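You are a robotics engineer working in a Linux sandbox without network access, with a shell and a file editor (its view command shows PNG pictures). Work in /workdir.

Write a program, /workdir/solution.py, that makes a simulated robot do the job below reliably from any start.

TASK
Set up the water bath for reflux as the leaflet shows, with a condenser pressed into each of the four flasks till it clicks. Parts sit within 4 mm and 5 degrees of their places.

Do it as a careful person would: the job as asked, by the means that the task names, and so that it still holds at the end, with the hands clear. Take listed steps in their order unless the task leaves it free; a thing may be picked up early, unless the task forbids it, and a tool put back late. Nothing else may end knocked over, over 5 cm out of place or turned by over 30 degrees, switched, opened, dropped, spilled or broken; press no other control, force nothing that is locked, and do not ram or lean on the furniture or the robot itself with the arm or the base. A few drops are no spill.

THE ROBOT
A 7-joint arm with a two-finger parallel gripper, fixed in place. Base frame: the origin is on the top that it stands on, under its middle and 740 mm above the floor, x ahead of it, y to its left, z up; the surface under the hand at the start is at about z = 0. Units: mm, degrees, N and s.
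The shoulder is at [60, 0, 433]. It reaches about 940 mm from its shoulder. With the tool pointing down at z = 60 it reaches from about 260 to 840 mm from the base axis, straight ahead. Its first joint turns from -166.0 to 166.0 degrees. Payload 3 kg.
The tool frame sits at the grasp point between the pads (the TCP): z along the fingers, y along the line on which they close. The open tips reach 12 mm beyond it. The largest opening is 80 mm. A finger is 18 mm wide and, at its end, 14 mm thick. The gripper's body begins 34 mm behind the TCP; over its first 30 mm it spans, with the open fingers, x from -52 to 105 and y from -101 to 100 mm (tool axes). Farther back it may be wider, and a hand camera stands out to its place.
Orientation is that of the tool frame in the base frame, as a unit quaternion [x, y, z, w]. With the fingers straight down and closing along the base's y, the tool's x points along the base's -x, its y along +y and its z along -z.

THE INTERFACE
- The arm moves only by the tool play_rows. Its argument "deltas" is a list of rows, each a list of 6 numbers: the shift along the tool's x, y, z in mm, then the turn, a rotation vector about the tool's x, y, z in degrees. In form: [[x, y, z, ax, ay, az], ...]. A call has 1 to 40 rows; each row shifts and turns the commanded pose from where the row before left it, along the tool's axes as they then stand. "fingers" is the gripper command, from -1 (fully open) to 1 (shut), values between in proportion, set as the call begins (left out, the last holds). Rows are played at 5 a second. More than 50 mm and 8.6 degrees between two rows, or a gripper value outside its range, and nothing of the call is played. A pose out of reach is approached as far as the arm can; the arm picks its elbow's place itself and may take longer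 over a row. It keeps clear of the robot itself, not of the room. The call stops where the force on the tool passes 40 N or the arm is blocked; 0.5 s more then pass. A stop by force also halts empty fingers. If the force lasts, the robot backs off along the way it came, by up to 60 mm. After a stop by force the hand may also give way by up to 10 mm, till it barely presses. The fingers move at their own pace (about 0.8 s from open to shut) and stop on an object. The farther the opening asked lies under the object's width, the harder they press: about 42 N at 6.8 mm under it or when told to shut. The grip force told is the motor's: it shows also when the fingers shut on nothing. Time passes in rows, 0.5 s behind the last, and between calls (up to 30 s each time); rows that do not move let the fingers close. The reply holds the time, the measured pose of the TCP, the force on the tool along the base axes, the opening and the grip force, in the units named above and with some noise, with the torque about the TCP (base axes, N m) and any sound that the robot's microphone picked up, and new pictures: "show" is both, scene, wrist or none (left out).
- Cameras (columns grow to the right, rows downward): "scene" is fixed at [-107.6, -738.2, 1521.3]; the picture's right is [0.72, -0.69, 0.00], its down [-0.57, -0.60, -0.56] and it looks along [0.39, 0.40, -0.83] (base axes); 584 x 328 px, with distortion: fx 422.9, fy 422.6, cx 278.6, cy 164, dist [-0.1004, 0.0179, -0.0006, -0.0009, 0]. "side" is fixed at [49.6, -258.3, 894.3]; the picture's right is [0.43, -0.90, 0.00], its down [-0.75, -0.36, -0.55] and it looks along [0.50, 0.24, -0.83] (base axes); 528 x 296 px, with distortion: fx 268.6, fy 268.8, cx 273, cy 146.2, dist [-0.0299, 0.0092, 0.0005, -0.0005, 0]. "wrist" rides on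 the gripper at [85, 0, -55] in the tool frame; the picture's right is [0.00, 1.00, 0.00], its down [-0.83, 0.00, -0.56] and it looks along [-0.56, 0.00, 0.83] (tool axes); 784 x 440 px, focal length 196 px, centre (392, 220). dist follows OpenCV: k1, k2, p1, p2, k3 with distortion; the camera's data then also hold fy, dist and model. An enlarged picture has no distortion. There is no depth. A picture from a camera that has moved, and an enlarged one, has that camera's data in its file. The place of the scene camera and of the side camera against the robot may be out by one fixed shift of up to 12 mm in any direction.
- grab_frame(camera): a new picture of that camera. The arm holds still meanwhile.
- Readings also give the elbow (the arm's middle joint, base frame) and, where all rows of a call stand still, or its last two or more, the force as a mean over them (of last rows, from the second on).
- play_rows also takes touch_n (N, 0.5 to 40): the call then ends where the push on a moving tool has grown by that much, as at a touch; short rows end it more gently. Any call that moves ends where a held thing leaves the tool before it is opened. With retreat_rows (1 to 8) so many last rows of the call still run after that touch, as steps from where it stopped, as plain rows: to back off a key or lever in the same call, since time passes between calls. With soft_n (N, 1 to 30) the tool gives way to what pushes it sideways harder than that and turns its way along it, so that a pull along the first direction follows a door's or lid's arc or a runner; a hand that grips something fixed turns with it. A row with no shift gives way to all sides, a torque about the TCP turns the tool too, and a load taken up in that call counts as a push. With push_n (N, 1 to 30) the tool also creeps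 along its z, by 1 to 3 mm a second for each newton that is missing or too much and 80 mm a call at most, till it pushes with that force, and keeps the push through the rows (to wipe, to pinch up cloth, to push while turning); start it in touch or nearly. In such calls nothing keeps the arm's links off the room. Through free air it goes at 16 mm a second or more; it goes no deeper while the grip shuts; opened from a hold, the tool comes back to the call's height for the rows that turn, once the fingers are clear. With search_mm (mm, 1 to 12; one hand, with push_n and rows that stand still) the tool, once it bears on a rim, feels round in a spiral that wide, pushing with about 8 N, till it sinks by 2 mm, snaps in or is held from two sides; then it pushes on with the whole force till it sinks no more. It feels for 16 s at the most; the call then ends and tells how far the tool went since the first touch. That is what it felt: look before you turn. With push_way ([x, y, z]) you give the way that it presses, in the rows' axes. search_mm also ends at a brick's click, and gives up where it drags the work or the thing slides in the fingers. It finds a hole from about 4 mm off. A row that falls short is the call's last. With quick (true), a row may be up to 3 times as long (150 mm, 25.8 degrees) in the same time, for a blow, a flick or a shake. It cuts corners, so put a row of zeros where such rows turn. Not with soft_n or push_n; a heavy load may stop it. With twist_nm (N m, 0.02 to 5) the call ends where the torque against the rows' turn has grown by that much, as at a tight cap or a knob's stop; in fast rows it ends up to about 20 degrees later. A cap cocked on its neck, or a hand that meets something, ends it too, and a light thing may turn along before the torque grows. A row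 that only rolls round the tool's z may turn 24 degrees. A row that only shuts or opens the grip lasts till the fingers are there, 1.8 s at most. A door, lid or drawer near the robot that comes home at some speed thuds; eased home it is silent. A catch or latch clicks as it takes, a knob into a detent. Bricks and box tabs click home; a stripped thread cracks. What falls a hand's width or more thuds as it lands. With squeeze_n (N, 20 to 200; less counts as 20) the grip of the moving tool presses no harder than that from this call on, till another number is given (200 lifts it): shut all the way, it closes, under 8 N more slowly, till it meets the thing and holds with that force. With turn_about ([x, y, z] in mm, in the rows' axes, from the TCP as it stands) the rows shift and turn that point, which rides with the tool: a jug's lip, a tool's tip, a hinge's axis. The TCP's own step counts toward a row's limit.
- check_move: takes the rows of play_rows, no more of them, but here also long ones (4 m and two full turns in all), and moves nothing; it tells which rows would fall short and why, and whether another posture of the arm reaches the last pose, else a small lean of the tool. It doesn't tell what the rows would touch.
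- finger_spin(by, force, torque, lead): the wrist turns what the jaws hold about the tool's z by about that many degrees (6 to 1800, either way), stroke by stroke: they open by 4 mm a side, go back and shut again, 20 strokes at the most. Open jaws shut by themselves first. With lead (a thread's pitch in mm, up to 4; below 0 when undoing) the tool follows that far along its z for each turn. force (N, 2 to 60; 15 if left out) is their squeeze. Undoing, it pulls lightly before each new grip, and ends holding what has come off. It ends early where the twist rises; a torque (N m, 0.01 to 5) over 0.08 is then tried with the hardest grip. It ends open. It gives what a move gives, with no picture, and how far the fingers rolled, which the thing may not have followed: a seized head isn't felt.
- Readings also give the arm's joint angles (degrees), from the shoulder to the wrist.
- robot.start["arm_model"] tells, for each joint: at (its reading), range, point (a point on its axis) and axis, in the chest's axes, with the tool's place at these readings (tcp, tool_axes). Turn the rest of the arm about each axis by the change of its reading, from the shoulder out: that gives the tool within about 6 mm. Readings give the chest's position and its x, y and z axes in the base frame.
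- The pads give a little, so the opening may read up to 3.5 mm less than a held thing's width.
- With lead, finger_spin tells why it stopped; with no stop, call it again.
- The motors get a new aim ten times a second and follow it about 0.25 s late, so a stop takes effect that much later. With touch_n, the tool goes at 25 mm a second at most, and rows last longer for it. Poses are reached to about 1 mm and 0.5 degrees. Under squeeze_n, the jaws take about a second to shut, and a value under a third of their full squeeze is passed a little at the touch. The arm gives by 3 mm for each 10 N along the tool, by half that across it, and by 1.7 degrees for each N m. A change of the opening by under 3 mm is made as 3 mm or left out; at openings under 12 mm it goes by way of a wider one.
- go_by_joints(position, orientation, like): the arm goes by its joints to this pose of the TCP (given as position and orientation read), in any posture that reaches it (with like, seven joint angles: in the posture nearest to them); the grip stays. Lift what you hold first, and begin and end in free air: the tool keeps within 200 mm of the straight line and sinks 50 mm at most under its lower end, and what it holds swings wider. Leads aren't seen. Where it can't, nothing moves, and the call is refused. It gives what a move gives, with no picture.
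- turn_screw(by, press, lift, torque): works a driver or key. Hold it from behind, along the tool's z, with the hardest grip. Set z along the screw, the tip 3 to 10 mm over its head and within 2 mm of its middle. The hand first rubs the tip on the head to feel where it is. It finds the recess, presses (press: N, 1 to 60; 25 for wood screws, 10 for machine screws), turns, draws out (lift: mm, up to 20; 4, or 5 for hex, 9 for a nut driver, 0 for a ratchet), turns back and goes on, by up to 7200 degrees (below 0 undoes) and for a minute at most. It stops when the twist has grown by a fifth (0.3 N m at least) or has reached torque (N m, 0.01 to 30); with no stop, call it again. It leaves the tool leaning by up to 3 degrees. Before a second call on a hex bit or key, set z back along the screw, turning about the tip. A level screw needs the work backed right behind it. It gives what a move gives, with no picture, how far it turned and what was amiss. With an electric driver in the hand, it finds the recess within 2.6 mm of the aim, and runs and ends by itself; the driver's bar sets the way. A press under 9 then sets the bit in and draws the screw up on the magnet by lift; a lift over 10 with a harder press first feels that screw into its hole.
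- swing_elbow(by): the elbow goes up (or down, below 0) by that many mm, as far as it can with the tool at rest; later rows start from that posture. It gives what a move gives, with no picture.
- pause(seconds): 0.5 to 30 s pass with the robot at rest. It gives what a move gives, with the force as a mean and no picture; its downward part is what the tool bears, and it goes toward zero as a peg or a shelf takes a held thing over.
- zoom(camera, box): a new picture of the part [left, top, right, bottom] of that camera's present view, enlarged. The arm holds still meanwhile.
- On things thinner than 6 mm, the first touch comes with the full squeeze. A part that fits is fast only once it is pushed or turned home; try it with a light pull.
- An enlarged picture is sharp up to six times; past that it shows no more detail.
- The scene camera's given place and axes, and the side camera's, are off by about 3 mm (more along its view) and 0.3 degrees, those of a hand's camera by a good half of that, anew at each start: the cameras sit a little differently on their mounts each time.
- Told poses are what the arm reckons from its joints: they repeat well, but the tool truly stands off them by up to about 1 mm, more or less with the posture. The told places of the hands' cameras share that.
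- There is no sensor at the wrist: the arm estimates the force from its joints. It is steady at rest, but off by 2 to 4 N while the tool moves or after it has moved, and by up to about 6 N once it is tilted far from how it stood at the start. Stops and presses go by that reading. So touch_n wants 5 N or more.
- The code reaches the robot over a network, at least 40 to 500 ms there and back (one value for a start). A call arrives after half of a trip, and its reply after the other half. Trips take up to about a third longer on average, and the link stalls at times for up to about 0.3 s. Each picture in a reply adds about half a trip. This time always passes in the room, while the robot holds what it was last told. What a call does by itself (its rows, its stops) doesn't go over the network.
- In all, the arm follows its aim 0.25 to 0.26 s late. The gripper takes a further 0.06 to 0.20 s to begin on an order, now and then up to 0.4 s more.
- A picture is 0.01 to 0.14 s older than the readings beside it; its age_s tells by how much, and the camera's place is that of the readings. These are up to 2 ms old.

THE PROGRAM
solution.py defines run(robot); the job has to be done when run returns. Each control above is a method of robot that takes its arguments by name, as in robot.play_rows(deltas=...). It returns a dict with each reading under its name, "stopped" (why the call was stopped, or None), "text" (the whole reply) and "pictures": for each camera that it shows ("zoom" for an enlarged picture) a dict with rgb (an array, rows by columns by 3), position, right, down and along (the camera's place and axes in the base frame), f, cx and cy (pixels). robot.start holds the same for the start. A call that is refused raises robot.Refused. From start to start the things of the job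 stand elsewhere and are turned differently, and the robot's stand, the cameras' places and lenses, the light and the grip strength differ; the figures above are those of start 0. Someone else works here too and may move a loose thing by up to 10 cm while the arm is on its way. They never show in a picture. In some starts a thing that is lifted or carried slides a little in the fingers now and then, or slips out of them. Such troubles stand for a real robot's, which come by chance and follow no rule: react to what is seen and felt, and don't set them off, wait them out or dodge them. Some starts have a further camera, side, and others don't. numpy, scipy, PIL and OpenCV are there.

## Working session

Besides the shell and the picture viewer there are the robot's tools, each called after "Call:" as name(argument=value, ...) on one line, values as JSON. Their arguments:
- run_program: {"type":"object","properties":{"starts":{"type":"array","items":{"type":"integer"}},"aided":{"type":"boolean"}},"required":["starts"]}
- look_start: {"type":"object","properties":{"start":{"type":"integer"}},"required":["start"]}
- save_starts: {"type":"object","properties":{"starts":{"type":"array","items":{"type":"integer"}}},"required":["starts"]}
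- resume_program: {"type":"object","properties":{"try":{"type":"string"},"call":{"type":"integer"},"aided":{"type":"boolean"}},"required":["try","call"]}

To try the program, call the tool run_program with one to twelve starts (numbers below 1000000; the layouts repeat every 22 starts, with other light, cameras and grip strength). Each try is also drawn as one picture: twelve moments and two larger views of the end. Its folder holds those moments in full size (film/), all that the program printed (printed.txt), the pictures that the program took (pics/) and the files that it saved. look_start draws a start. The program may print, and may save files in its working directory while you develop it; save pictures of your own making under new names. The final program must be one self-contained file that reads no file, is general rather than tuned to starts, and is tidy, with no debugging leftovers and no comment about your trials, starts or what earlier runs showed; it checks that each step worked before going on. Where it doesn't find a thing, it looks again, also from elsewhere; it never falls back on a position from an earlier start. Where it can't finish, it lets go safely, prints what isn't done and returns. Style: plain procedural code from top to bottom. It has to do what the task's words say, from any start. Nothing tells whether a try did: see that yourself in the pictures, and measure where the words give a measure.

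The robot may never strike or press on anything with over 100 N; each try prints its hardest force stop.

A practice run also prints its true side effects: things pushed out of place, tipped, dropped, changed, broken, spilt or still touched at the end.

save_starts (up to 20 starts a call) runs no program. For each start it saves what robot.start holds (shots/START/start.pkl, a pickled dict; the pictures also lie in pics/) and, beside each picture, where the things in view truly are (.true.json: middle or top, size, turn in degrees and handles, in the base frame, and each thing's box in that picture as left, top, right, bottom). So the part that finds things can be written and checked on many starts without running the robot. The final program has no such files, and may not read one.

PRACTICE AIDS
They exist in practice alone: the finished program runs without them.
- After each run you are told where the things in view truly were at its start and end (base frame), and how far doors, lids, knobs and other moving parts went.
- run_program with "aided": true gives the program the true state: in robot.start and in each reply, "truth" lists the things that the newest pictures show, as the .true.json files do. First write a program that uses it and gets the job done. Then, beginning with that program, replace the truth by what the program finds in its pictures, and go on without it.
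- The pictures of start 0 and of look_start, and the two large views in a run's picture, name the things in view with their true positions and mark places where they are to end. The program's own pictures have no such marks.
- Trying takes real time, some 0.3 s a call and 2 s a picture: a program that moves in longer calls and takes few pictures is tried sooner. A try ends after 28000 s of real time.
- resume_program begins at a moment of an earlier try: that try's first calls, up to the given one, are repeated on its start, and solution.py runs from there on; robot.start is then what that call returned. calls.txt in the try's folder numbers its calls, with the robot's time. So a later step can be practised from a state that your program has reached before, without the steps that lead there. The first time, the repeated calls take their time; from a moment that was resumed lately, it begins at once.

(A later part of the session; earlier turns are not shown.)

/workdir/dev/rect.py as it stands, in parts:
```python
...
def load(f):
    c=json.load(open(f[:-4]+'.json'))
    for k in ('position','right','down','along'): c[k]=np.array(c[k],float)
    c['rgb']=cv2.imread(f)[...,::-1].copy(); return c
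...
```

```bash
cd /workdir; cat dev/p6_job.py
```

```text
# ---------------------------------------------------------------- moving one part

# For each kind: the height of its foot in the bath, the height over that at which it enters its
# seat, how far the hand sways it there, and how far from its height and from upright it may end.
SEATING = {"rack": dict(foot=26, entry=78, sway=1.5, rise=3, lean=1.5),
           "flask": dict(foot=30, entry=8, sway=0, rise=2.5, lean=3.5),
           "cover": dict(foot=99, entry=5, sway=1.5, rise=1.5, lean=1),
           "ring": dict(foot=103.5, entry=4.5, sway=0, rise=2, lean=3.5),
           "thermometer": dict(foot=57, entry=52, sway=0, rise=5, lean=4.5),
           "condenser": dict(foot=114, entry=26, sway=0, rise=6, lean=3.5)}
MOUTH = 140.0                                # height of a flask's lip in the bath


def close_up(job, part):
    """An enlarged picture of a part."""
    return behind_others(job, snap(job, carry_points(part["place"], part_points(part["kind"]))), part)


def approach(job, part):
    """Brings the open hand over a part and looks at it from there. Returns the plan."""
    kind = part["kind"]
    for plan in plans(job["things"], part, part["home"]):
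        note(job, "plan", grip=plan["grip"], cost=plan["cost"], want=plan["joints"])
        try:
            swing_to(job, plan["down"][0], plan["joints"])
        except Trouble as trouble:
            note(job, "refused", text=str(trouble))
            continue
        if in_reach(job, plan["down"][1:] + [plan["start"]] + plan["across"]):
            break
    else:
        raise Trouble("it is out of reach")
    glide(job, plan["down"][1:], fingers=1 - HOLD[kind]["gap"] / 40)
    place, score, shown = locate(close_up(job, part), kind, part["place"])
    note(job, "hover", part, place=place, score=score, shown=shown)
    if score < 0.4 or apart(place, part["place"]) > 7:
        raise Trouble("it is not where it was")
    if kind not in ROUND:
        plan["grip"] = plan["grip"] + [wrap(yaw_of(place) - yaw_of(part["place"])), 0, 0, 0]
    part["place"] = place
    return plan


def is_held(job, part):
    return -5 < job["reply"]["finger_gap"] - HOLD[part["kind"]]["width"] < 4


def take(job, part, plan):
    """Grips a part. Returns its way to over its place in the bath."""
    pose = grip_poses(part["place"], [plan["grip"]])[0]
    glide(job, [raised(pose, STANDOFF), raised(pose, 35)], 100)
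    pose[:3] += job["aim"][:3, 3] - job["tool"][:3, 3]
    if travel(job, [pose, pose], 25, touch_n=8) and job["pose"][2] > pose[2] + 3:
        raise Trouble("the hand has met something")
    part["hold"] = np.linalg.inv(job["tool"]) @ part["place"]
    part["hold"][1, 3] -= (part["hold"] @ [0, 0, plan["grip"][2], 1])[1]
    set_jaws(job, 0)
    note(job, "grip", part, place=job["tool"] @ part["hold"])
    if not is_held(job, part):
        raise Trouble("the jaws have not closed on it")
    shift = np.r_[pose[:2] - plan["start"][:2], 0, pose[3] - plan["start"][3], 0]
    return [step + shift for step in plan["across"][:-2]] + plan["across"][-2:]


def look_in_hand(job, part):
    """Measures how a part sits in the hand."""
    part["place"] = job["tool"] @ part["hold"]
    jaws = level_frame(*(job["tool"] @ [0, 0, PAD, 1])[:3], job["pose"][3])
    place, score, shown = locate_held(close_up(job, part), part["kind"], part["place"], jaws)
    note(job, "hand", part, place=place, score=score, shown=shown)
    if score > 0.45:
        part["place"], part["hold"] = place, np.linalg.inv(job["tool"]) @ place


def sight(job, thing):
    """Where a part that is already in the bath appears to be from here."""
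    slack = [1.5, 1.5, 0, 0, 0, 0 if thing["kind"] in ROUND else 0.5]
    place, score, shown = fit(close_up(job, thing), thing["kind"], thing["place"], slack, 4)
    note(job, "sight", thing, place=place, score=score, shown=shown)
    return place if score > 0.6 and shown > 0.2 else thing["place"]


def moved_to(place, xy):
    return frame([*xy[:2], place[2, 3]], place[:3, :3])


def gates_of(job, part):
    """The goal of the part in the hand, and what it has to pass on its way down: each gate is
    a frame and the height over it at which the part enters."""
    kind, home = part["kind"], part["home"]
    goal, entry = home, SEATING[kind]["entry"]
    if kind in ROUND:
        base = things_of(job, "rack" if kind == "flask" else "cover", True)[0]
        goal = (sight(job, base) if kind in ("flask", "ring") else base["place"]) @ np.linalg.inv(base["home"]) @ home
    if kind in ("flask", "condenser"):
        goal = moved_to(home, (goal[:, 3] + home[:, 3]) / 2)
    gates = [] if kind == "condenser" else [(goal, entry)]
    if kind in ("ring", "condenser"):
        flask = min(things_of(job, "flask", True), key=lambda flask: apart(flask["home"], home))
        gates.insert(0, (moved_to(home, sight(job, flask)[:, 3]), MOUTH - home[2, 3]))
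    return goal, gates


def pose_for(job, part, goal):
    """The pose at which the part in the hand stands upright at a goal."""
    now, pose = job["tool"] @ part["hold"], job["pose"].copy()
    pose[4] += np.degrees(np.arctan2(now[:3, 2] @ heading(pose[3]), now[2, 2]))
    if part["kind"] not in ROUND:
        pose[3] += wrap(yaw_of(goal) - yaw_of(now), 180)
    pose[:3] += goal[:3, 3] - (tool_frame(pose) @ np.linalg.inv(job["aim"]) @ now)[:3, 3]
    return pose


def lower(job, part, gates, sway):
    """Lowers the part in the hand through its gates till it touches, circling by `sway` mm at
    each gate. Returns how far over the last gate's frame it has stopped."""
    pose = pose_for(job, part, gates[0][0])
    glide(job, [at_height(pose, job["pose"][2]), raised(pose, gates[0][1] + 10)], 60)
    for goal, entry in gates:
        pose = pose_for(job, part, goal)
        note(job, "entry", part, place=job["tool"] @ part["hold"], goal=goal)
        stopped = travel(job, [raised(pose, entry + 3)], 20, touch_n=6)
        if not stopped and sway:
            heights = np.arange(entry + 3, entry - 6, -0.25)
            spiral = [raised(pose, z) + np.r_[sway * heading(45.0 * i), 0, 0] for i, z in enumerate(heights)]
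            stopped = travel(job, spiral + [raised(pose, entry - 6)])
            if not stopped and part["kind"] not in ROUND:
                look_in_hand(job, part)
                stopped = lean_of(part["place"]) > 2
        elif not stopped:
            stopped = travel(job, [raised(pose, entry - 6)], 10, touch_n=6)
        if stopped:
            break
    else:
        stopped = entry > 12 and travel(job, [raised(pose, 6)], 20, touch_n=6)
        stopped = stopped or travel(job, [raised(pose, -8)], 8, touch_n=6)
    part["place"] = job["tool"] @ part["hold"]
    note(job, "down", part, place=part["place"], goal=goal, text=str(stopped), sway=sway, shoot=True)
    if not is_held(job, part):
        raise Trouble("it has slipped out")
    return part["place"][2, 3] - goal[2, 3]


def press_home(job, part, goal):
    """Presses a condenser down, step by step and without dragging its flask, till it clicks.
    Then sets the two down in the middle of their place."""
    start, rest, touched = job["pose"], job["reply"]["contact_force"][2], true_pose(job)
    for _ in range(24):
        if job["clicks"] or job["reply"]["contact_force"][2] - rest > 32:
            break
        drift = (true_pose(job) - touched) * [0.8, 0.8, 0, 0, 0.8]
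        stopped = travel(job, [raised(job["pose"] - drift, -1.2)] * 2)
        note(job, "press", part, place=job["tool"] @ part["hold"], goal=goal, clicks=job["clicks"], drift=drift)
        if stopped:
            break
    if job["clicks"]:
        free = raised(start, true_pose(job)[2] - touched[2] + 2.5)
        glide(job, [free, free + np.r_[goal[:2, 3] - part["place"][:2, 3], 0, 0, 0]], 20)
        travel(job, [raised(job["pose"], -8)], 8, touch_n=6)
        part["place"] = goal
        note(job, "set", part, place=job["tool"] @ part["hold"], goal=goal, shoot=True)
    return job["clicks"]


def seat(job, part):
    """Brings the part in the hand down into its place."""
    kind, hover = part["kind"], job["pose"][2]
    for attempt in range(5):
        job["clicks"] = 0
        look_in_hand(job, part)
        goal, gates = gates_of(job, part)
        short = lower(job, part, gates, SEATING[kind]["sway"] + 0.7 * attempt + 0.5 * (attempt > 0))
        if short < SEATING[kind]["rise"] + 0.4 * attempt and (kind != "condenser" or press_home(job, part, goal)):
            part.pop("slot", None)
            return
        glide(job, [at_height(job["pose"], hover)], 40)
    raise Trouble("it does not go into its place")


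def put_back(job, part, way, origin):
    """Takes the part in the hand back to where it stood."""
    glide(job, [at_height(job["pose"], max(job["pose"][2], way[-2][2]))] + way[-3::-1], 100)
    look_in_hand(job, part)
    for sway in (0, 1.5, 2.5):
        if lower(job, part, [(origin, HOLD[part["kind"]]["free"] - 10)], sway) < 10:
            break
    part["place"] = origin


def let_go(job, part):
    set_jaws(job, HOLD[part["kind"]]["gap"])
    glide(job, [raised(job["pose"], STANDOFF)], 80)


def rise(job):
    """Takes the hand up to where it clears everything."""
    if job["pose"][2] < HIGH:
        points, solids = hand_points(job["reply"]["finger_gap"]), solids_of(job["things"])
        ways = (way for way, _ in climb(job["pose"], job["joints"], points, solids) if way[-1][2] >= HIGH)
        glide(job, next(ways, [at_height(job["pose"], HIGH)]))


def move_part(job, part):
    plan = approach(job, part)
    origin, way = part["place"], None
    try:
        way = take(job, part, plan)
        glide(job, way[:1], 50)
        glide(job, way[1:], 150)
        seat(job, part)
    except Trouble as trouble:
        note(job, "TROUBLE", part, text=str(trouble), shoot=True, whole=True)
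        if way and is_held(job, part):
            put_back(job, part, way, origin)
        raise
    finally:
        let_go(job, part)


def inspect(job, part):
    """Checks that a part that has been let go sits in its place."""
    kind, home = part["kind"], part["home"]
    part["place"] = moved_to(home, part["place"][:, 3])
    place, score, shown = (locate if kind == "thermometer" else locate_leaning)(close_up(job, part), kind, part["place"])
    note(job, "after", part, place=place, score=score, shown=shown, goal=home)
    if score > 0.5:
        part["place"] = place
        if apart(place, home) > 3.7 or place[2, 3] - home[2, 3] > SEATING[kind]["rise"] + 1 or lean_of(place) > SEATING[kind]["lean"]:
            if kind != "condenser":
                raise Trouble("it does not sit in its place")
        part["place"] = level_frame(*place[:2, 3], home[2, 3], yaw_of(place))


# ---------------------------------------------------------------- the job

def handiest(job, kind):
    parts = things_of(job, kind, False)
    if not parts:
        raise Trouble("none was found")
    return min(parts, key=lambda part: (part["failures"], abs(radius_of(part["place"][:3, 3]) - 520)))


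def install(job, kind, home):
    """Takes a waiting part of a kind to its place in the bath."""
    part = None
    for attempt in range(6):
        try:
            rise(job)
            if part is None or not in_bath(job, part["place"]):
                part = None
                look_round(job, 24 + 6 * (attempt % 3))
                look_at(job, handiest(job, kind)["place"][:3, 3] * [1, 1, 0])
                part = handiest(job, kind)
            part["home"] = home
            move_part(job, part)
            inspect(job, part)
            part["done"] = True
            return
        except Trouble as trouble:
            note(job, "TROUBLE", text=str(trouble))
            why = trouble
            if part:
                part["failures"] += 1
    raise Trouble(f"a {kind} is not in place: {why}")


def set_up(job):
    seats = sorted(SEATS, key=lambda seat: -radius_of(carry_points(job["bath"], [(*seat, 0)])[0]))
    for kind, spots in (("rack", [(0, 0)]), ("flask", seats), ("cover", [(0, 0)]), ("ring", seats),
                        ("thermometer", [PORT]), ("condenser", seats)):
        for spot in spots[len(things_of(job, kind, True)):]:
            install(job, kind, job["bath"] @ level_frame(*spot, SEATING[kind]["foot"]))


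def run(robot):
    first = robot.start["pictures"]["wrist"]
    job = {"robot": robot, "mount": np.eye(4), "bloom": 0.6, "white": white_of(first["rgb"]), "things": [], "clicks": 0}
    job["lens"] = develop(first, job["white"])
    heed(job, robot.start)
    job["pose"], job["aim"] = true_pose(job), job["tool"]
    try:
        glide(job, [at_height(job["pose"], HIGH)])
        find_bath(job)
        set_up(job)
    except Trouble as trouble:
        print("Not done:", trouble)
    rise(job)
```

```bash
cd /workdir; cat dev/p2_vision.py
```

```text
# ---------------------------------------------------------------- pictures

GREY, WARM, RED = 0, 1, 2                    # brightness, amber against blue, red against green
CAMERA_IN_TOOL = frame([85, 0, -55], np.array([[0, 1, 0], [-0.8269, 0, -0.5624], [-0.5624, 0, 0.8269]]).T)


def white_of(rgb):
    """The colour that white has in a camera, from a wide picture of the room."""
    pixels = rgb[::3, ::3].reshape(-1, 3).astype(float)
    pixels = pixels[(pixels.min(1) > 25) & (pixels.max(1) < 250)]
    grey = pixels.mean(1, keepdims=True)
    return np.median(pixels / grey, 0) * np.percentile(grey, 95)


def develop(raw, white, mount=np.eye(4), bloom=0.7):
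    """A picture with its colours split into channels and its camera as a frame."""
    r, g, b = (raw["rgb"] / white).astype(np.float32).transpose(2, 0, 1)
    axes = Rotation.from_matrix(np.array([raw["right"], raw["down"], raw["along"]]).T).as_matrix()
    told = frame(raw["position"], axes)
    return {"layers": cv2.merge([(r + g + b) / 3, (r + g) / 2 - b, r - g]), "told": told, "camera": told @ mount,
            "f": raw["f"], "fy": raw.get("fy", raw["f"]), "centre": np.array([raw["cx"], raw["cy"]]) - 0.5,
            "dist": raw.get("dist"), "bloom": bloom, "solids": [], "hidden": np.zeros(r.shape, np.uint8)}


def project(picture, points):
    """The pixels of points given in the base frame, and their depths."""
    local = (points - picture["camera"][:3, 3]) @ picture["camera"][:3, :3]
    depth = np.maximum(local[:, 2], 1e-3)
    u, v = local[:, 0] / depth, local[:, 1] / depth
    if picture["dist"] is not None:
        k1, k2, p1, p2, k3 = picture["dist"]
        r2 = np.minimum(u * u + v * v, 3.0)
        gain = 1 + r2 * (k1 + r2 * (k2 + r2 * k3))
        u, v = u * gain + 2 * p1 * u * v + p2 * (r2 + 2 * u * u), v * gain + p1 * (r2 + 2 * v * v) + 2 * p2 * u * v
    return np.c_[picture["f"] * u, picture["fy"] * v] + picture["centre"], depth


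def in_view(picture, pixels, border=3):
    h, w = picture["hidden"].shape
    inside = (pixels >= border).all(1) & (pixels[:, 0] < w - border) & (pixels[:, 1] < h - border)
    whole = np.where(inside[:, None], pixels, 0).astype(int)
    return inside & (picture["hidden"][whole[:, 1], whole[:, 0]] == 0)


def in_sight(picture, points):
    """Which points none of the picture's solids hide."""
    rays = picture["camera"][:3, 3] - points
    length = np.linalg.norm(rays, axis=1)[:, None]
    steps = np.minimum(np.geomspace(4, 300, 50) / length, 1)
    return clearance(points[:, None] + steps[..., None] * rays[:, None], picture["solids"], enough=1.0) > -0.5


def sample(picture, pixels):
    """The three channels at a two-dimensional array of pixels."""
    pixels = np.clip(pixels, -10, 4000).astype(np.float32)
    return cv2.remap(picture["layers"], pixels[..., 0], pixels[..., 1], cv2.INTER_LINEAR,
                     borderMode=cv2.BORDER_REPLICATE)


def box_corners(x0, x1, y0, y1, z0, z1):
    return np.array([(x, y, z) for x in (x0, x1) for y in (y0, y1) for z in (z0, z1)], float)


def hide_hand(picture, gap):
    """Marks what the hand's own body and fingers cover in a picture of the wrist camera."""
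    tool = picture["camera"] @ np.linalg.inv(CAMERA_IN_TOOL)
    blocks = [box_corners(-22, 22, -110, 110, -60, -33)]
    for side in (-1, 1):
        a = gap / 2 - 1.5
        blocks.append(box_corners(-10, 10, side * a, side * (a + 18), -9, 14))
        blocks.append(np.r_[box_corners(-11, 11, side * (a + 5), side * (a + 20), -9, -8),
                            box_corners(-12, 12, side * a, side * (a + 30), -40, -24)])
    for corners in blocks:
        pixels = project(picture, carry_points(tool, corners))[0]
        cv2.fillConvexPoly(picture["hidden"], cv2.convexHull(np.clip(pixels, -2e4, 2e4).astype(np.int32)), 1)


# ---------------------------------------------------------------- outlines of the parts
# An outline is a table with one row for each point of an edge: the point (3), the way the edge
# runs (3), the way across it (3), the channel that shows it, and whether that channel falls (1)
# or rises (-1) across it, or may do either (0).

def edge_rows(points, along, across, channel, sense):
    n = len(points)
    return np.c_[points, np.broadcast_to(along, (n, 3)), np.broadcast_to(across, (n, 3)),
                 np.full(n, channel), np.full(n, sense)]


def circle(eye, x, y, z, radius, channel, sense, part="all", count=40):
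    """A level circle: all of it, or the part of it that is near to the eye or far from it."""
    out = heading(np.arange(count) * 360.0 / count)
    points = np.array([x, y, z]) + radius * out
    faces = ((eye - points) * out).sum(1) > 0
    keep = {"all": faces | ~faces, "near": faces, "far": ~faces}[part]
    return edge_rows(points, np.cross([0, 0, 1], out), out, channel, sense)[keep]


def line(start, end, across, channel, sense, count=20):
    start, end = np.array(start, float), np.array(end, float)
    return edge_rows(np.linspace(start, end, count), (end - start) / np.linalg.norm(end - start), across, channel, sense)


def rectangle(half, z, channel, sense, corner=8, count=20):
    x, y = half
    rows = []
    for s in (-1, 1):
        rows.append(line((s * x, corner - y, z), (s * x, y - corner, z), (s, 0, 0), channel, sense, count))
        rows.append(line((corner - x, s * y, z), (x - corner, s * y, z), (0, s, 0), channel, sense, count))
    return np.vstack(rows)


def flanks(eye, low, high, channel, sense, count=10):
    """The two sides of a cone or tube between two (radius, height) pairs, as the eye sees them."""
    slope = (high[0] - low[0]) / (high[1] - low[1])
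    cosine = (low[0] + slope * (eye[2] - low[1])) / max(np.hypot(eye[0], eye[1]), 1e-6)
    rows = [np.zeros((0, 11))]
    if abs(cosine) < 0.9:
        for s in (-1, 1):
            out = heading(np.degrees(np.arctan2(eye[1], eye[0]) + s * np.arccos(cosine)))
            rows.append(line(low[0] * out + [0, 0, low[1]], high[0] * out + [0, 0, high[1]], out, channel, sense, count))
    return np.vstack(rows)


def collar(eye, radius, foot, top, channel, sense, count=40):
    """The outline of a short solid cylinder seen from above."""
    return [circle(eye, 0, 0, top, radius, channel, sense, "far"), flanks(eye, (radius, foot), (radius, top), channel, sense, 4),
            circle(eye, 0, 0, foot, radius, channel, sense, "near", count)]


def rounded(eye, rows, radius):
    """The outline of a rounded edge whose core runs along the given rows."""
    out = np.cross(rows[:, 3:6], eye - rows[:, :3])
    out *= (np.sign((out * rows[:, 6:9]).sum(1)) / np.linalg.norm(out, axis=1))[:, None]
    return np.c_[rows[:, :3] + radius * out, rows[:, 3:]]


def facing(eye, rows):
    return rows[((eye - rows[:, :3]) * rows[:, 6:9]).sum(1) > 0]


def outline(kind, eye):
    """The edges that a part shows to an eye, both in the part's frame."""
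    if kind == "bath":
        rows = [rectangle(BATH_OUT, RIM, GREY, 1), rectangle(BATH_IN, RIM, GREY, -1)]
    elif kind == "rack":
        rows = [rectangle((95.3, 87.3), 2.3, GREY, 1)]
        for x, y in SEATS:
            rows += [circle(eye, x, y, 12.3, 37.3, GREY, 1, count=20), circle(eye, x, y, 12.3, 35.4, GREY, -1, count=20)]
    elif kind == "cover":
        rows = [rectangle((106.5, 98.7), 8.4, GREY, 1, 12, 12), circle(eye, *PORT, 8.8, 10.1, RED, 1, count=16)]
        rows += [circle(eye, x, y, 8.2, 35.2, GREY, -1, count=28) for x, y in SEATS]
    elif kind == "holder":
        rows = [rectangle((130, 40), 62, GREY, 1), facing(eye, rectangle((130, 40), 1, GREY, 1, count=10))]
    elif kind == "ring" and np.linalg.norm(eye) < 250:
        rows = [circle(eye, 0, 0, 8.1, 39.6, GREY, 0), circle(eye, 0, 0, 5.2, 39.6, GREY, 0, "near"),
                circle(eye, 0, 0, 21.9, 21.8, GREY, 0), circle(eye, 0, 0, 21.9, 16.8, GREY, 0)]
    elif kind == "ring":
        rows = [circle(eye, 0, 0, 8.3, 39.5, GREY, 1), circle(eye, 0, 0, 22.1, 21.8, GREY, 1, "near"),
                circle(eye, 0, 0, 22.1, 16.8, GREY, -1)]
    elif kind == "flask":
        rows = [rounded(eye, circle(eye, 0, 0, 6.2, 26.1, GREY, 0, "near"), 4.9), circle(eye, 0, 0, 17.6, 28, WARM, 1, "far", 16),
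                circle(eye, 0, 0, 83.6, 13.9, GREY, 1, "near"), flanks(eye, (13.9, 88), (13.9, 103), GREY, 1, 6),
                circle(eye, 0, 0, 106.1, 15.3, GREY, 0, "near", 24), circle(eye, 0, 0, 109.2, 15.3, GREY, 0, "far", 24),
                circle(eye, 0, 0, 109.2, 11.5, GREY, 0, count=24)]
    elif kind == "condenser":
        rows = collar(eye, 14.5, 27.6, 39.8, WARM, -1) + [circle(eye, 0, 0, 176, 9.75, GREY, 1, count=20),
                                                          circle(eye, 0, 0, 176, 7.75, GREY, -1, count=20)]
    elif kind == "thermometer":
        rows = collar(eye, 8.8, 51.5, 69.2, RED, 1, 16) + [flanks(eye, (3.45, 75), (3.45, 172), WARM, 1, 14),
                                                           circle(eye, 0, 0, 69.2, 3.45, RED, -1, "near", 32),
                                                           circle(eye, 0, 0, 180.3, 1.9, WARM, 1, "far", 32)]
    return np.vstack(rows)


# ---------------------------------------------------------------- fitting outlines to pictures

def find_edges(picture, kind, place, span):
    """Looks across each point of an outline, `span` mm both ways, for the edge in the picture."""
    rows = outline(kind, (np.linalg.inv(place) @ picture["camera"])[:3, 3])
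    pixels, depth = project(picture, carry_points(place, rows[:, :3]))
    seen = in_view(picture, pixels) & in_sight(picture, carry_points(place, rows[:, :3]))
    if seen.sum() < 8:
        return None
    rows, pixels, size = rows[seen], pixels[seen], depth[seen] / picture["f"]
    along = project(picture, carry_points(place, rows[:, :3] + 0.2 * rows[:, 3:6]))[0] - pixels
    across = project(picture, carry_points(place, rows[:, :3] + 0.2 * rows[:, 6:9]))[0] - pixels
    along /= np.linalg.norm(along, axis=1, keepdims=True) + 1e-9
    normal = along[:, ::-1] * [1, -1]
    normal *= np.where((normal * across).sum(1) < 0, -1, 1)[:, None]
    reach = np.maximum(span / size, 2.5)
    step = np.maximum(reach / 10, 0.7)
    offsets = step[:, None] * np.arange(-13, 14)
    track = pixels[:, None] + offsets[..., None] * normal[:, None]
    each = np.arange(len(rows))
    profile = sum(sample(picture, track + s * along[:, None]) for s in (-1.5, 0, 1.5)) / 3
    profile = profile[each, :, rows[:, 9].astype(int)]
    signed = (profile[:, :-4] + profile[:, 1:-3] * 2 - profile[:, 3:-1] * 2 - profile[:, 4:]) / 3
    fall = np.where(rows[:, 10:] == 0, np.abs(signed), signed * rows[:, 10:])
    offsets = offsets[:, 3:-3]
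    peaks = np.where((fall[:, 1:-1] >= fall[:, :-2]) & (fall[:, 1:-1] >= fall[:, 2:]), fall[:, 1:-1], 0)
    best = (np.sqrt(np.maximum(peaks, 0)) * np.exp(-(offsets / reach[:, None]) ** 2)).argmax(1)
    a, b, c = fall[each, best], fall[each, best + 1], fall[each, best + 2]
    shift = offsets[each, best] + step * np.clip(0.5 * (c - a) / np.maximum(2 * b - a - c, 1e-6), -1, 1)
    return {"points": rows[:, :3], "normal": normal, "pixels": pixels + shift[:, None] * normal, "size": size,
            "weight": np.clip((peaks[each, best] - 0.015) / 0.06, 0, 1), "shown": seen.mean(),
            "step": np.clip(signed[each, best + 1] / 0.3, -1, 1) * (rows[:, 9] == GREY)}


def misses(picture, place, edges):
    """How far the edges found lie from the outline, in mm. Bright faces bloom into dark ones."""
    off = project(picture, carry_points(place, edges["points"]))[0] - edges["pixels"]
    return ((off * edges["normal"]).sum(1) + picture["bloom"] * edges["step"]) * edges["size"]


def agreement(picture, place, edges):
    return (np.abs(misses(picture, place, edges)) < np.maximum(0.8, 1.1 * edges["size"])) * edges["weight"]


def robust_fit(residuals, start, slack, weights, scale):
    """Moves the numbers `start` so that the residuals vanish. Residuals over `scale` count for
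    nothing, and `slack` says how far each number may be expected to lie from zero."""
    x = np.array(start, float)
    free = np.flatnonzero(slack)
    for _ in range(3):
        r = residuals(x)
        slopes = np.array([(residuals(x + 0.05 * np.eye(len(x))[i]) - r) / 0.05 for i in free]).T
        w = weights * np.maximum(1 - (r / scale) ** 2, 0) ** 2
        stiff = 1 / np.asarray(slack, float)[free] ** 2
        x[free] -= np.linalg.solve(slopes.T @ (slopes * w[:, None]) + np.diag(stiff), slopes.T @ (w * r) + stiff * x[free])
    return x


def fit(picture, kind, guess, slack, span, about=None, start=np.zeros(6)):
    """Fits a part to a picture by shifts and turns in the axes of the frame `about`, beginning
    with `start`. Returns its frame, the share of the edges in view that agree, and the share in view."""
    about = guess if about is None else about
    begun = nudge(start) @ np.linalg.inv(about) @ guess

    def placed(x):
        return about @ nudge(x) @ begun

    x = np.zeros(6)
    for width in np.geomspace(span, 1.2, 5):
        edges = find_edges(picture, kind, placed(x), width)
        if edges is None:
            return guess, 0.0, 0.0
        x = robust_fit(lambda v: misses(picture, placed(v), edges), x, slack, edges["weight"],
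                       np.maximum(1.2 * width, 2.5 * edges["size"]))
    return placed(x), agreement(picture, placed(x), edges).mean(), edges["shown"]


def best_fit(picture, kind, guess, slack, starts, about=None):
    """The best of the fits from several starts. Of two that are about as good, the one nearer the guess wins."""
    best, merit = None, -np.inf
    for start in starts:
        found = fit(picture, kind, guess, slack, 4.5, about, np.array(start, float))
        if found[1] - 0.004 * np.abs(start).sum() > merit:
            best, merit = found, found[1] - 0.004 * np.abs(start).sum()
        if merit > 0.9:
            break
    return best


def refine(picture, kind, guess, span=8.0):
    """Fits a part that stands upright at a known height."""
    return fit(picture, kind, guess, [15, 15, 0, 0, 0, 0 if kind in ROUND else 6], span)


def locate(picture, kind, guess):
    """Finds a part that stands upright within about a centimetre of a guess."""
    starts = [(x, y, 0, 0, 0, 0) for x, y in ((0, 0), (6, 0), (-6, 0), (0, 6), (0, -6))]
    return best_fit(picture, kind, guess, [10, 10, 0, 0, 0, 0 if kind in ROUND else 4], starts)


def plainest(*fits):
    """The first of some fits that agrees about as well as the best of them."""
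    return next(found for found in fits if found[1] > max(score for _, score, _ in fits) - 0.1)


def locate_leaning(picture, kind, guess):
    """Finds a part near a guess that may also lean, or stand higher."""
    starts = [(0, 0, z, x, y, 0) for z in (0, 4) for x, y in ((0, 0), (4, 0), (-4, 0), (0, 4), (0, -4))]
    return plainest(locate(picture, kind, guess), best_fit(picture, kind, guess, [5, 5, 5, 4, 4, 0 if kind in ROUND else 4], starts))


def locate_held(picture, kind, guess, jaws):
    """Finds a part in the hand. It may have slid down, turned, or swung about the jaws' line, the y axis of `jaws`."""
    spin = 0 if kind in ROUND else 4
    starts = [(0, 0, z, 0, swing, yaw) for swing in (0, 5, -5, 11, -11, 18, -18) for z in (0, -6) for yaw in sorted({0, spin, -spin}, key=abs)]
    return plainest(fit(picture, kind, guess, [1, 0.5, 0.3, 0.1, 0.2, spin], 3, jaws),
                    best_fit(picture, kind, guess, [3, 1, 3, 0, 0, spin], [start for start in starts if not start[4]], jaws),
                    best_fit(picture, kind, guess, [3, 1, 3, 1, 3, spin], starts, jaws))


# ---------------------------------------------------------------- searching a picture

ROUND = ("flask", "ring", "condenser", "thermometer")
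# For each kind: the height of its foot where it waits, the height at which it is searched for,
# the channel, the grid's pitch, and the share of its outline that has to agree.
SEARCH = {"bath": (0, RIM, GREY, 4, 0.55), "rack": (0, 6, GREY, 4, 0.5), "cover": (0, 9, GREY, 4, 0.55),
          "holder": (0, 62, GREY, 4, 0.7), "ring": (0, 8, GREY, 3, 0.55), "flask": (0, 18, WARM, 3, 0.58),
          "condenser": (36, 68, WARM, 2, 0.4), "thermometer": (10, 72, RED, 2, 0.4)}


def pattern(kind):
    """The points of a part's pattern from above, and the ways in which its channel falls there."""
    radii = {"flask": 29, "condenser": 15, "thermometer": 9, "ring": 39}
    if kind in radii:
        out = heading(np.arange(0, 360, 7.5))[:, :2]
        return radii[kind] * out, -out if kind == "condenser" else out
    rows = outline(kind, np.array([0, 0, 1e5]))
    rows = rows[(rows[:, 9] == GREY) & ((rows[:, 2] < 10) | (kind != "rack"))]
    return rows[:, :2], rows[:, 6:8] * rows[:, 10:]


def sweep(picture, kind, centre, half, count):
    """The likeliest frames of a kind of part within `half` mm of a point."""
    foot, height, channel, pitch, _ = SEARCH[kind]
    points, falls = pattern(kind)
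    k = int(np.hypot(*points.T).max() / pitch) + 2
    ticks = np.arange(-int(half / pitch) - k, int(half / pitch) + k + 1) * pitch
    x, y = np.meshgrid(centre[0] + ticks, centre[1] + ticks)
    pixels = project(picture, np.c_[x.ravel(), y.ravel(), np.full(x.size, height)])[0]
    plan = cv2.GaussianBlur(sample(picture, pixels.reshape(x.shape + (2,)))[..., channel].copy(), (0, 0), 1.0)
    slope = -np.stack(np.gradient(plan)[::-1], -1) * in_view(picture, pixels).reshape(x.shape + (1,))
    slope = (slope / (np.linalg.norm(slope, axis=-1, keepdims=True) + 0.03)).astype(np.float32)
    yaws = [0.0] if kind in ROUND else np.arange(0, 180, 4.0)
    scores = []
    for yaw in yaws:
        spin = turn(2, yaw)[:2, :2]
        cells = np.rint(points @ spin.T / pitch).astype(int) + k
        kernel = np.zeros((2 * k + 1, 2 * k + 1, 2), np.float32)
        np.add.at(kernel, (cells[:, 1], cells[:, 0]), falls @ spin.T / len(points))
        scores.append(cv2.matchTemplate(slope, kernel, cv2.TM_CCORR))
    best, which = np.max(scores, 0), np.argmax(scores, 0)
    found = []
    for _ in range(count):
        row, column = np.unravel_index(best.argmax(), best.shape)
        if best[row, column] < 0.15:
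            break
        found.append(level_frame(x[row + k, column + k], y[row + k, column + k], foot, yaws[which[row, column]]))
        cv2.circle(best, (int(column), int(row)), int(min(k, 30 / pitch)), 0, -1)
    return found


def slot_colours(picture, holder):
    """How strongly each slot of the holder shows the colour of its part's collar."""
    colours = []
    for kind, x, _ in SLOTS:
        radius, height, channel, sense = (12, 74, WARM, -1) if kind == "condenser" else (6, 78, RED, 1)
        points = carry_points(holder, radius * heading(np.arange(0, 360, 15.0)) + [x, 0, height])
        colours.append(sense * sample(picture, project(picture, points)[0][None])[..., channel].mean())
    return np.array(colours)


def detect(picture, kind, centre, half):
    """The parts of one kind that a picture shows, as (score, frame), the surest first."""
    found = []
    for guess in sweep(picture, kind, centre, half, 8):
        turns = {"rack": (0, 90), "bath": (0, 90), "cover": (0, 90, 180, 270)}.get(kind, (0,))
        fits = [refine(picture, kind, guess @ level_frame(0, 0, 0, yaw)) for yaw in turns]
        place, score, shown = max(fits, key=lambda f: f[1])
        if 0.25 < score < 0.9:
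            place, score, shown = locate(picture, kind, place)
        if kind == "holder":
            place = max((place, place @ level_frame(0, 0, 0, 180)), key=lambda end: slot_colours(picture, end).sum())
            score *= slot_colours(picture, place).max() > 0.1
        if score > SEARCH[kind][4] and shown > 0.8:
            found.append((score, place))
    kept = []
    for score, place in sorted(found, key=lambda f: -f[0]):
        if all(np.linalg.norm(place[:2, 3] - other[:2, 3]) > 1.5 * SOLIDS[kind][0][2] for _, other in kept):
            kept.append((score, place))
    return kept


def calibrate(pictures, bath):
    """Finds how the wrist camera sits on its mount, and the bath, from pictures of its rim."""
    places = [refine(picture, "bath", bath, 10.0) for picture in pictures]
    views = [(p, find_edges(p, "bath", f[0], 2.0)) for p, f in zip(pictures, places) if f[1] > 0.4]

    def residuals(x):
        return np.concatenate([misses(dict(p, camera=p["told"] @ nudge(x[:6]), bloom=x[12]), bath @ nudge(x[6:12]), e)
                               for p, e in views])

    x = np.zeros(13)
    weights = np.concatenate([e["weight"] for _, e in views])
    for scale in (30, 8, 3, 1.5, 0.8):
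        x = robust_fit(residuals, x, [4, 4, 4, 0.6, 0.6, 0.6, 30, 30, 0, 0, 0, 10, 2], weights, scale)
    return nudge(x[:6]), x[12], bath @ nudge(x[6:12]), np.average(np.abs(residuals(x)) < 0.8, weights=weights)


def label_side(pictures, bath):
    """How much bluer the wall at the bath's -y is than the one at its +y."""
    blue = {-1: [0.0], 1: [0.0]}
    x, z = np.meshgrid(np.linspace(-80, 80, 17), np.linspace(30, 75, 7))
    for picture in pictures:
        eye = (np.linalg.inv(bath) @ picture["camera"])[:3, 3]
        side = 1 if eye[1] > 0 else -1
        pixels = project(picture, carry_points(bath, np.c_[x.ravel(), np.full(x.size, side * BATH_OUT[1]), z.ravel()]))[0]
        seen = in_view(picture, pixels)
        if abs(eye[1]) > BATH_OUT[1] + 40 and seen.sum() > 30:
            blue[side].append(-sample(picture, pixels[seen][None])[..., WARM].mean())
    return max(blue[-1]) - max(blue[1])
```

```bash
cd /workdir; cut -c1-260 runs/016_start47/log.txt | head -40; echo; cut -c1-260 runs/016_start48/log.txt | head -60; ls runs/016_start48
```

```text
 22   32s bath [509.0, 79.2, 0.0] -0.01 agree=0.95 blue=0.07 mount=[0.71, 0.69, 4.06] bloom=0.44
 25   40s stock ho0 ra1 co1 fl0 ri1
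 28   47s stock ho1 ra1 co1 fl4 ri4
 31   54s stock ho1 ra1 co1 fl4 ri4
 31   54s plan grip=[-2.0, -7.0, 62.0, 0.0] cost=24.73 want=[51.0, -41.0, -10.0, 158.0, -2.0, 67.0, 46.0]
 35   66s hover rack true[257, 181, 36] tilt0 err[-0.8, 0.5, 0.0] yawerr -0.3 lean 0.0 moved[0.5, 1.1, 0.0] score=0.87 shown=0.92
 38   72s grip rack true[257, 181, 36] tilt0 err[-0.9, 0.4, -0.2] yawerr -0.4 lean 0.0 gap 16.0 F[-1.0, 1.0, 2.0] lag[0.3, 0.1, -0.3]
 41   75s TROUBLE rack true[336, 179, 165] tilt0 err[-79.8, 2.5, -129.0] yawerr -1.3 gap 16.0 F[-0.0, 1.0, -2.0] lag[0.0, 0.0, 0.0] text=the arm fell short
 43   79s hand rack true[257, 181, 47] tilt0 err[-1.3, -0.2, -0.2] yawerr -0.2 lean 0.0 moved[0.1, -0.4, 0.3] score=0.81 shown=0.82
 44   85s entry rack lean 0.0 togoal[0.0, -0.1, 11.1] gap 16.0 F[-1.0, 1.0, -2.0] lag[-0.3, -0.2, 1.3]
 47   88s down rack true[257, 181, 36] tilt0 err[-0.4, 0.3, 0.1] yawerr -0.3 lean 0.0 togoal[0.3, -0.2, 0.1] gap 16.0 F[-2.0, 1.0, -0.0] lag[0.0, 0.0, 0.0] text=TOUCH sway=0.0
 49   90s TROUBLE text=the arm fell short
 50   92s TROUBLE text=the arm fell short
 51   93s TROUBLE text=the arm fell short
 52   94s TROUBLE text=the arm fell short
 53   94s TROUBLE text=the arm fell short
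 54   95s TROUBLE text=the arm fell short

 25   34s bath [510.4, -121.0, 0.0] -0.06 agree=0.95 blue=0.12 mount=[0.67, -0.89, 2.81] bloom=0.38
 28   42s stock ho0 ra1 co1 fl0 ri1
 31   49s stock ho1 ra1 co1 fl4 ri4
 34   55s stock ho1 ra1 co1 fl4 ri4
 34   55s plan grip=[-38.0, -7.0, 62.0, 0.0] cost=26.4 want=[8.0, -42.0, -17.0, 158.0, -8.0, 69.0, 37.0]
 38   67s hover rack true[308, -34, 36] tilt0 err[0.9, -1.6, -0.0] yawerr 0.3 lean 0.0 moved[-0.2, -0.5, 0.0] score=0.89 shown=0.95
 41   73s grip rack true[308, -34, 36] tilt0 err[0.9, -1.5, -0.0] yawerr 0.3 lean 0.0 gap 15.5 F[-0.0, 0.0, 2.0] lag[-0.2, 0.1, 0.3]
   stop: 43 play_rows stopped in row 10: the held thing left the tool; the commanded pose is now the measured one
 44   76s TROUBLE rack true[294, 39, 41] tilt1 err[14.9, -74.6, -5.0] yawerr 22.3 gap 0.0 F[-2.0, 0.0, -0.0] lag[0.0, 0.0, 0.0] text=stopped in row 10: the held thing left the tool; the commanded pose is now the measured one
 46   79s TROUBLE text=stopped in row 10: the held thing left the tool; the commanded pose is now the measured one
 50   88s stock ho1 ra1 co1 fl4 ri4
 50   88s plan grip=[-36.0, -7.0, 62.0, 0.0] cost=33.54 want=[20.0, -38.0, -10.0, 157.0, -1.0, 66.0, 49.0]
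 54  101s hover rack true[292, 37, 36] tilt0 err[0.9, -1.2, 0.0] yawerr 0.1 lean 0.0 moved[-0.3, -0.9, 0.0] score=0.9 shown=0.96
 57  107s grip rack true[292, 37, 36] tilt0 err[0.8, -1.2, -0.0] yawerr 0.1 lean 0.0 gap 15.5 F[2.0, 0.0, 2.0] lag[0.1, 0.2, -0.7]
   stop: 59 play_rows stopped in row 14: the held thing left the tool; the commanded pose is now the measured one
 60  111s TROUBLE rack true[299, 53, 40] tilt2 err[-6.1, -17.2, -4.0] yawerr -10.9 gap 0.0 F[0.0, 0.0, 2.0] lag[0.0, 0.0, 0.0] text=stopped in row 14: the held thing left the tool; the commanded pose is now the measured one
 62  114s TROUBLE text=stopped in row 14: the held thing left the tool; the commanded pose is now the measured one
 66  122s stock ho1 ra1 co1 fl4 ri4
 66  122s plan grip=[132.0, 7.0, 62.0, 0.0] cost=34.38 want=[-68.0, -29.0, 58.0, 136.0, 30.0, 69.0, -159.0]
 70  133s hover rack true[297, 51, 36] tilt0 err[-0.1, -1.0, 0.0] yawerr 0.2 lean 0.0 moved[-0.9, -0.3, 0.0] score=0.91 shown=0.98
 73  138s grip rack true[297, 51, 36] tilt0 err[-0.2, -1.2, -0.3] yawerr 0.2 lean 0.0 gap 15.8 F[-0.0, 1.0, 0.0] lag[0.1, -0.1, -0.6]
   stop: 75 play_rows stopped in row 14: the held thing left the tool; the commanded pose is now the measured one
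 76  143s TROUBLE rack true[485, -41, 108] tilt112 err[-188.1, 91.0, -72.0] yawerr 18.2 gap 0.0 F[-0.0, 1.0, 0.0] lag[0.0, 0.0, 0.0] text=stopped in row 14: the held thing left the tool; the commanded pose is now the measured one
 78  146s TROUBLE text=stopped in row 14: the held thing left the tool; the commanded pose is now the measured one
 82  153s stock ho1 ra0 co1 fl4 ri4
 82  153s TROUBLE text=none was found
 85  158s stock ho1 ra0 co1 fl4 ri4
 88  164s stock ho1 ra0 co1 fl4 ri4
 91  170s stock ho1 ra0 co1 fl4 ri4
 94  175s stock ho1 ra0 co1 fl4 ri4
 97  181s stock ho1 ra0 co1 fl4 ri4
100  187s stock ho1 ra0 co1 fl4 ri4
103  193s stock ho1 ra0 co1 fl4 ri4
106  200s stock ho1 ra0 co1 fl4 ri4
109  207s stock ho1 ra0 co1 fl4 ri4
109  207s TROUBLE text=none was found
112  211s stock ho1 ra0 co1 fl4 ri4
115  218s stock ho1 ra0 co1 fl4 ri4
118  224s stock ho1 ra0 co1 fl4 ri4
121  229s stock ho1 ra0 co1 fl4 ri4
124  234s stock ho1 ra0 co1 fl4 ri4
127  240s stock ho1 ra0 co1 fl4 ri4
130  245s stock ho1 ra0 co1 fl4 ri4
133  251s stock ho1 ra0 co1 fl4 ri4
136  258s stock ho1 ra0 co1 fl4 ri4
136  258s TROUBLE text=none was found
calls.txt
film
film.png
log.pkl
log.txt
pics
printed.txt
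solution.py
```

```bash
cd /workdir; sed -n 36,80p runs/016_start48/calls.txt | cut -c1-400; ls runs/016_start48/film runs/016_start48/pics | head -80; cat > dev/r1.py <<'E'
import pickle,sys,numpy as np
L=pickle.load(open('runs/%s/log.pkl'%sys.argv[1],'rb'))
for e in L:
    if str(e['n']) in sys.argv[2:]:
        print(e['n'],e['label']); print(e['reply']['text'][:1200]); print(np.round(e['pose'],1))
E
python3 dev/r1.py 016_start48 41 44 60 76
```

```text
36 64.5 s check_move
37 67.3 s play_rows
38 67.3 s zoom
39 69.2 s play_rows
40 71.3 s play_rows
41 73.0 s play_rows
42 73.9 s play_rows
43 76.4 s play_rows
44 76.4 s grab_frame
45 77.8 s play_rows
46 79.3 s play_rows
47 81.2 s play_rows
48 86.5 s go_by_joints
49 87.5 s pause
50 87.6 s zoom
51 97.7 s go_by_joints
52 97.8 s check_move
53 100.7 s play_rows
54 100.8 s zoom
55 102.7 s play_rows
56 105.0 s play_rows
57 106.7 s play_rows
58 107.8 s play_rows
59 111.1 s play_rows
60 111.1 s grab_frame
61 112.5 s play_rows
62 114.0 s play_rows
63 115.9 s play_rows
64 121.1 s go_by_joints
65 122.1 s pause
66 122.2 s zoom
67 129.1 s go_by_joints
68 129.2 s check_move
69 132.7 s play_rows
70 132.8 s zoom
71 134.3 s play_rows
72 136.6 s play_rows
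73 138.3 s play_rows
74 139.4 s play_rows
75 142.8 s play_rows
76 142.8 s grab_frame
77 144.2 s play_rows
78 145.8 s play_rows
79 147.6 s play_rows
80 152.3 s go_by_joints
runs/016_start48/film:
00_0s.png
01_19s.png
02_33s.png
03_54s.png
04_76s.png
05_98s.png
06_121s.png
07_137s.png
08_163s.png
09_199s.png
10_223s.png
11_258s.png

runs/016_start48/pics:
000_scene.json
000_scene.png
000_side.json
000_side.png
000_wrist.json
000_wrist.png
004_wrist.json
004_wrist.png
008_wrist.json
008_wrist.png
011_zoom.json
011_zoom.png
014_zoom.json
014_zoom.png
019_zoom.json
019_zoom.png
022_zoom.json
022_zoom.png
025_zoom.json
025_zoom.png
030_zoom.json
030_zoom.png
034_zoom.json
034_zoom.png
038_zoom.json
038_zoom.png
042_zoom.json
042_zoom.png
047_zoom.json
047_zoom.png
055_wrist.json
055_wrist.png
062_zoom.json
062_zoom.png
067_zoom.json
067_zoom.png
075_wrist.json
075_wrist.png
082_zoom.json
082_zoom.png
087_zoom.json
087_zoom.png
094_wrist.json
094_wrist.png
102_zoom.json
102_zoom.png
105_zoom.json
105_zoom.png
109_zoom.json
109_zoom.png
112_zoom.json
112_zoom.png
116_zoom.json
116_zoom.png
119_zoom.json
119_zoom.png
123_zoom.json
123_zoom.png
126_zoom.json
126_zoom.png
130_zoom.json
130_zoom.png
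133_zoom.json
133_zoom.png
137_zoom.json
41 grip
time: 73.0
position: [309.0, -35.6, 65.5]
orientation: [0.324, 0.944, 0.019, -0.058]
contact_force: [-0.5, 0.0, 1.5]
mean force: [0.59, 0.0, 0.59]
moment: [0.14, 0.01, 0.04]
finger_gap: 15.5
gripper_force: 33.7
joint angles: [-5.7, 30.4, 11.6, 155.2, 98.2, -1.2, -55.6]
elbow: [290.2, -6.0, 665.2]
joints allow a turn about the tool's z of: [250.0, -160.0]
chest position: [-0.1, -0.1, 433.0]
chest axes: [[1.0, 0.0, 0.0], [0.0, 1.0, 0.0], [0.0, 0.0, 1.0]]
[309.2 -35.7  65.2 -38.1  -7. ]
44 TROUBLE
time: 76.4
position: [452.3, -90.4, 195.7]
orientation: [0.332, 0.941, 0.021, -0.061]
contact_force: [-1.9, 0.0, -0.5]
moment: [0.09, -0.08, -0.08]
finger_gap: 0.0
gripper_force: 23.4
joint angles: [15.0, 7.8, -26.9, 151.0, 14.1, 29.4, 14.2]
elbow: [181.1, -6.0, 735.9]
joints allow a turn about the tool's z of: [140.0, -230.0]
chest position: [-0.1, -0.1, 433.0]
chest axes: [[1.0, 0.0, 0.0], [0.0, 1.0, 0.0], [0.0, 0.0, 1.0]]
stopped in row 10: the held thing left the tool; the commanded pose is now the measured one
[452.3 -90.4 195.7 -38.9  -7.4]
60 TROUBLE
time: 111.1
position: [485.8, -96.2, 195.1]
orientation: [0.165, 0.984, 0.011, -0.061]
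contact_force: [0.3, 0.2, 1.8]
moment: [0.0, 0.08, -0.12]
finger_gap: 0.0
gripper_force: 25.3
joint angles: [13.7, 12.3, -25.0, 144.4, 11.8, 32.0, -2.6]
elbow: [205.0, -0.9, 725.9]
joints allow a turn about the tool's z of: [150.0, -210.0]
chest position: [-0.1, -0.1, 433.0]
chest axes: [[1.0, 0.0, 0.0], [0.0, 1.0, 0.0], [0.0, 0.0, 1.0]]
stopped in row 14: the held thing left the tool; the commanded pose is now the measured one
[485.8 -96.2 195.1 -19.   -7.1]
76 TROUBLE
time: 142.8
position: [508.8, -117.2, 195.4]
orientation: [0.941, -0.332, -0.059, -0.021]
contact_force: [-0.3, 0.6, 0.5]
moment: [0.01, -0.05, -0.1]
finger_gap: 0.0
gripper_force: 26.4
joint angles: [-73.8, 25.9, 54.8, 138.2, -31.5, 37.7, -134.8]
elbow: [175.0, -154.8, 696.9]
joints allow a turn about the tool's z of: [280.0, -90.0]
chest position: [-0.1, -0.1, 433.0]
chest axes: [[1.0, 0.0, 0.0], [0.0, 1.0, 0.0], [0.0, 0.0, 1.0]]
stopped in row 14: the held thing left the tool; the commanded pose is now the measured one
[ 508.8 -117.2  195.4  141.1    7.2]
```

```bash
cd /workdir; python3 dev/r1.py 016_start47 38 41 49 50 51 54; sed -n 36,60p runs/016_start47/calls.txt | cut -c1-400
```

```text
38 grip
time: 71.6
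position: [256.5, 181.4, 64.5]
orientation: [0.021, 0.998, 0.001, -0.06]
contact_force: [-1.3, 0.6, 2.2]
mean force: [-0.74, 0.97, 2.82]
moment: [-0.16, -0.09, 0.04]
finger_gap: 16.0
gripper_force: 28.3
joint angles: [31.1, 32.9, 22.3, 152.3, 99.5, -6.4, -46.5]
elbow: [245.9, 148.2, 656.9]
joints allow a turn about the tool's z of: [240.0, -170.0]
chest position: [0.1, 0.1, 433.0]
chest axes: [[1.0, 0.0, 0.0], [0.0, 1.0, 0.0], [0.0, 0.0, 1.0]]
[256.2 181.3  64.8  -2.2  -7. ]
41 TROUBLE
time: 75.2
position: [334.9, 179.2, 193.2]
orientation: [0.004, 0.998, 0.003, -0.058]
contact_force: [-0.4, 1.0, -2.4]
moment: [0.01, 0.07, -0.09]
finger_gap: 16.0
gripper_force: 27.8
joint angles: [3.0, 24.1, 32.3, 133.1, 164.0, -32.7, -132.0]
elbow: [249.9, 53.9, 693.1]
out of reach, approached as far as the arm can: row 9 (row 9: joint 5, 6 at its end (1 is at the shoulder); short by 29.0 mm and 1.0 degrees)
joints allow a turn about the tool's z of: [250.0, -80.0]
chest position: [0.1, 0.1, 433.0]
chest axes: [[1.0, -0.0001, 0.0], [0.0001, 1.0, 0.0], [0.0, 0.0, 1.0]]
[334.9 179.2 193.2  -0.5  -6.7]
49 TROUBLE
time: 90.4
position: [256.7, 182.1, 124.7]
orientation: [0.017, 0.998, 0.001, -0.059]
contact_force: [-0.6, -0.3, -2.2]
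moment: [0.08, -0.02, -0.09]
finger_gap: 44.1
gripper_force: 0.0
joint angles: [11.4, 29.0, 36.1, 145.5, 141.8, -19.1, -96.2]
elbow: [258.0, 88.9, 677.1]
joints allow a turn about the tool's z of: [240.0, -150.0]
chest position: [0.1, 0.1, 433.0]
chest axes: [[1.0, 0.0, 0.0], [0.0, 1.0, 0.0], [0.0, 0.0, 1.0]]
[256.8 181.7 124.5  -2.1  -6.9]
50 TROUBLE
time: 91.8
position: [256.8, 182.6, 236.0]
orientation: [0.021, 0.999, 0.006, -0.05]
contact_force: [-0.1, 1.8, -1.0]
moment: [-0.11, 0.02, -0.03]
finger_gap: 44.1
gripper_force: 0.1
joint angles: [-22.1, 14.4, 67.1, 146.4, 163.8, -32.5, -118.9]
elbow: [190.1, 29.1, 731.0]
out of reach, approached as far as the arm can: row 4 (row 4: joint 5, 6 at its end (1 is at the shoulder); short by 37.0 mm and 1.0 degrees)
joints allow a turn about the tool's z of: [230.0, -90.0]
chest position: [0.1, 0.1, 433.0]
chest axes: [[1.0, 0.0, 0.0], [0.0, 1.0, 0.0], [0.0, 0.0, 1.0]]
[256.8 182.6 236.   -2.4  -5.7]
51 TROUBLE
time: 92.7
position: [256.2, 182.1, 238.1]
orientation: [0.02, 0.998, 0.006, -0.051]
contact_force: [0.3, 1.7, -0.4]
moment: [-0.13, 0.12, -0.04]
finger_gap: 44.1
gripper_force: 0.1
joint angles: [-23.2, 13.9, 68.0, 146.5, 164.6, -32.7, -119.8]
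elbow: [187.9, 27.9, 732.1]
out of reach, approached as far as the arm can: row 1 (row 1: joint 5, 6 at its end (1 is at the shoulder); short by 36.0 mm and 1.0 degrees)
joints allow a turn about the tool's z of: [230.0, -90.0]
chest position: [0.1, 0.1, 433.0]
chest axes: [[1.0, 0.0, 0.0], [0.0, 1.0, 0.0], [0.0, 0.0, 1.0]]
[256.2 182.1 238.1  -2.3  -5.9]
54 TROUBLE
time: 95.3
position: [258.4, 183.1, 249.6]
orientation: [0.02, 0.999, 0.015, -0.032]
contact_force: [-0.3, 1.1, -1.4]
moment: [-0.12, 0.06, -0.13]
finger_gap: 44.1
gripper_force: 0.1
joint angles: [-33.9, 12.2, 79.2, 147.3, 164.8, -32.7, -119.5]
elbow: [173.1, 22.0, 738.9]
out of reach, approached as far as the arm can: row 1 (row 1: joint 5, 6 at its end (1 is at the shoulder); short by 34.0 mm and 2.0 degrees)
joints allow a turn about the tool's z of: [230.0, -90.0]
chest position: [0.1, 0.1, 433.0]
chest axes: [[1.0, 0.0, 0.0], [0.0, 1.0, 0.0], [0.0, 0.0, 1.0]]
[258.4 183.1 249.6  -2.3  -3.7]
36 68.0 s play_rows
37 70.4 s play_rows
38 71.6 s play_rows
39 72.8 s play_rows
40 75.2 s play_rows
41 75.4 s grab_frame
42 79.2 s play_rows
43 79.3 s zoom
44 85.0 s play_rows
45 86.2 s play_rows
46 87.5 s play_rows
47 87.6 s zoom
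48 88.8 s play_rows
49 90.4 s play_rows
50 91.8 s play_rows
51 92.7 s play_rows
52 93.6 s play_rows
53 94.5 s play_rows
54 95.3 s play_rows
55 96.1 s play_rows
```

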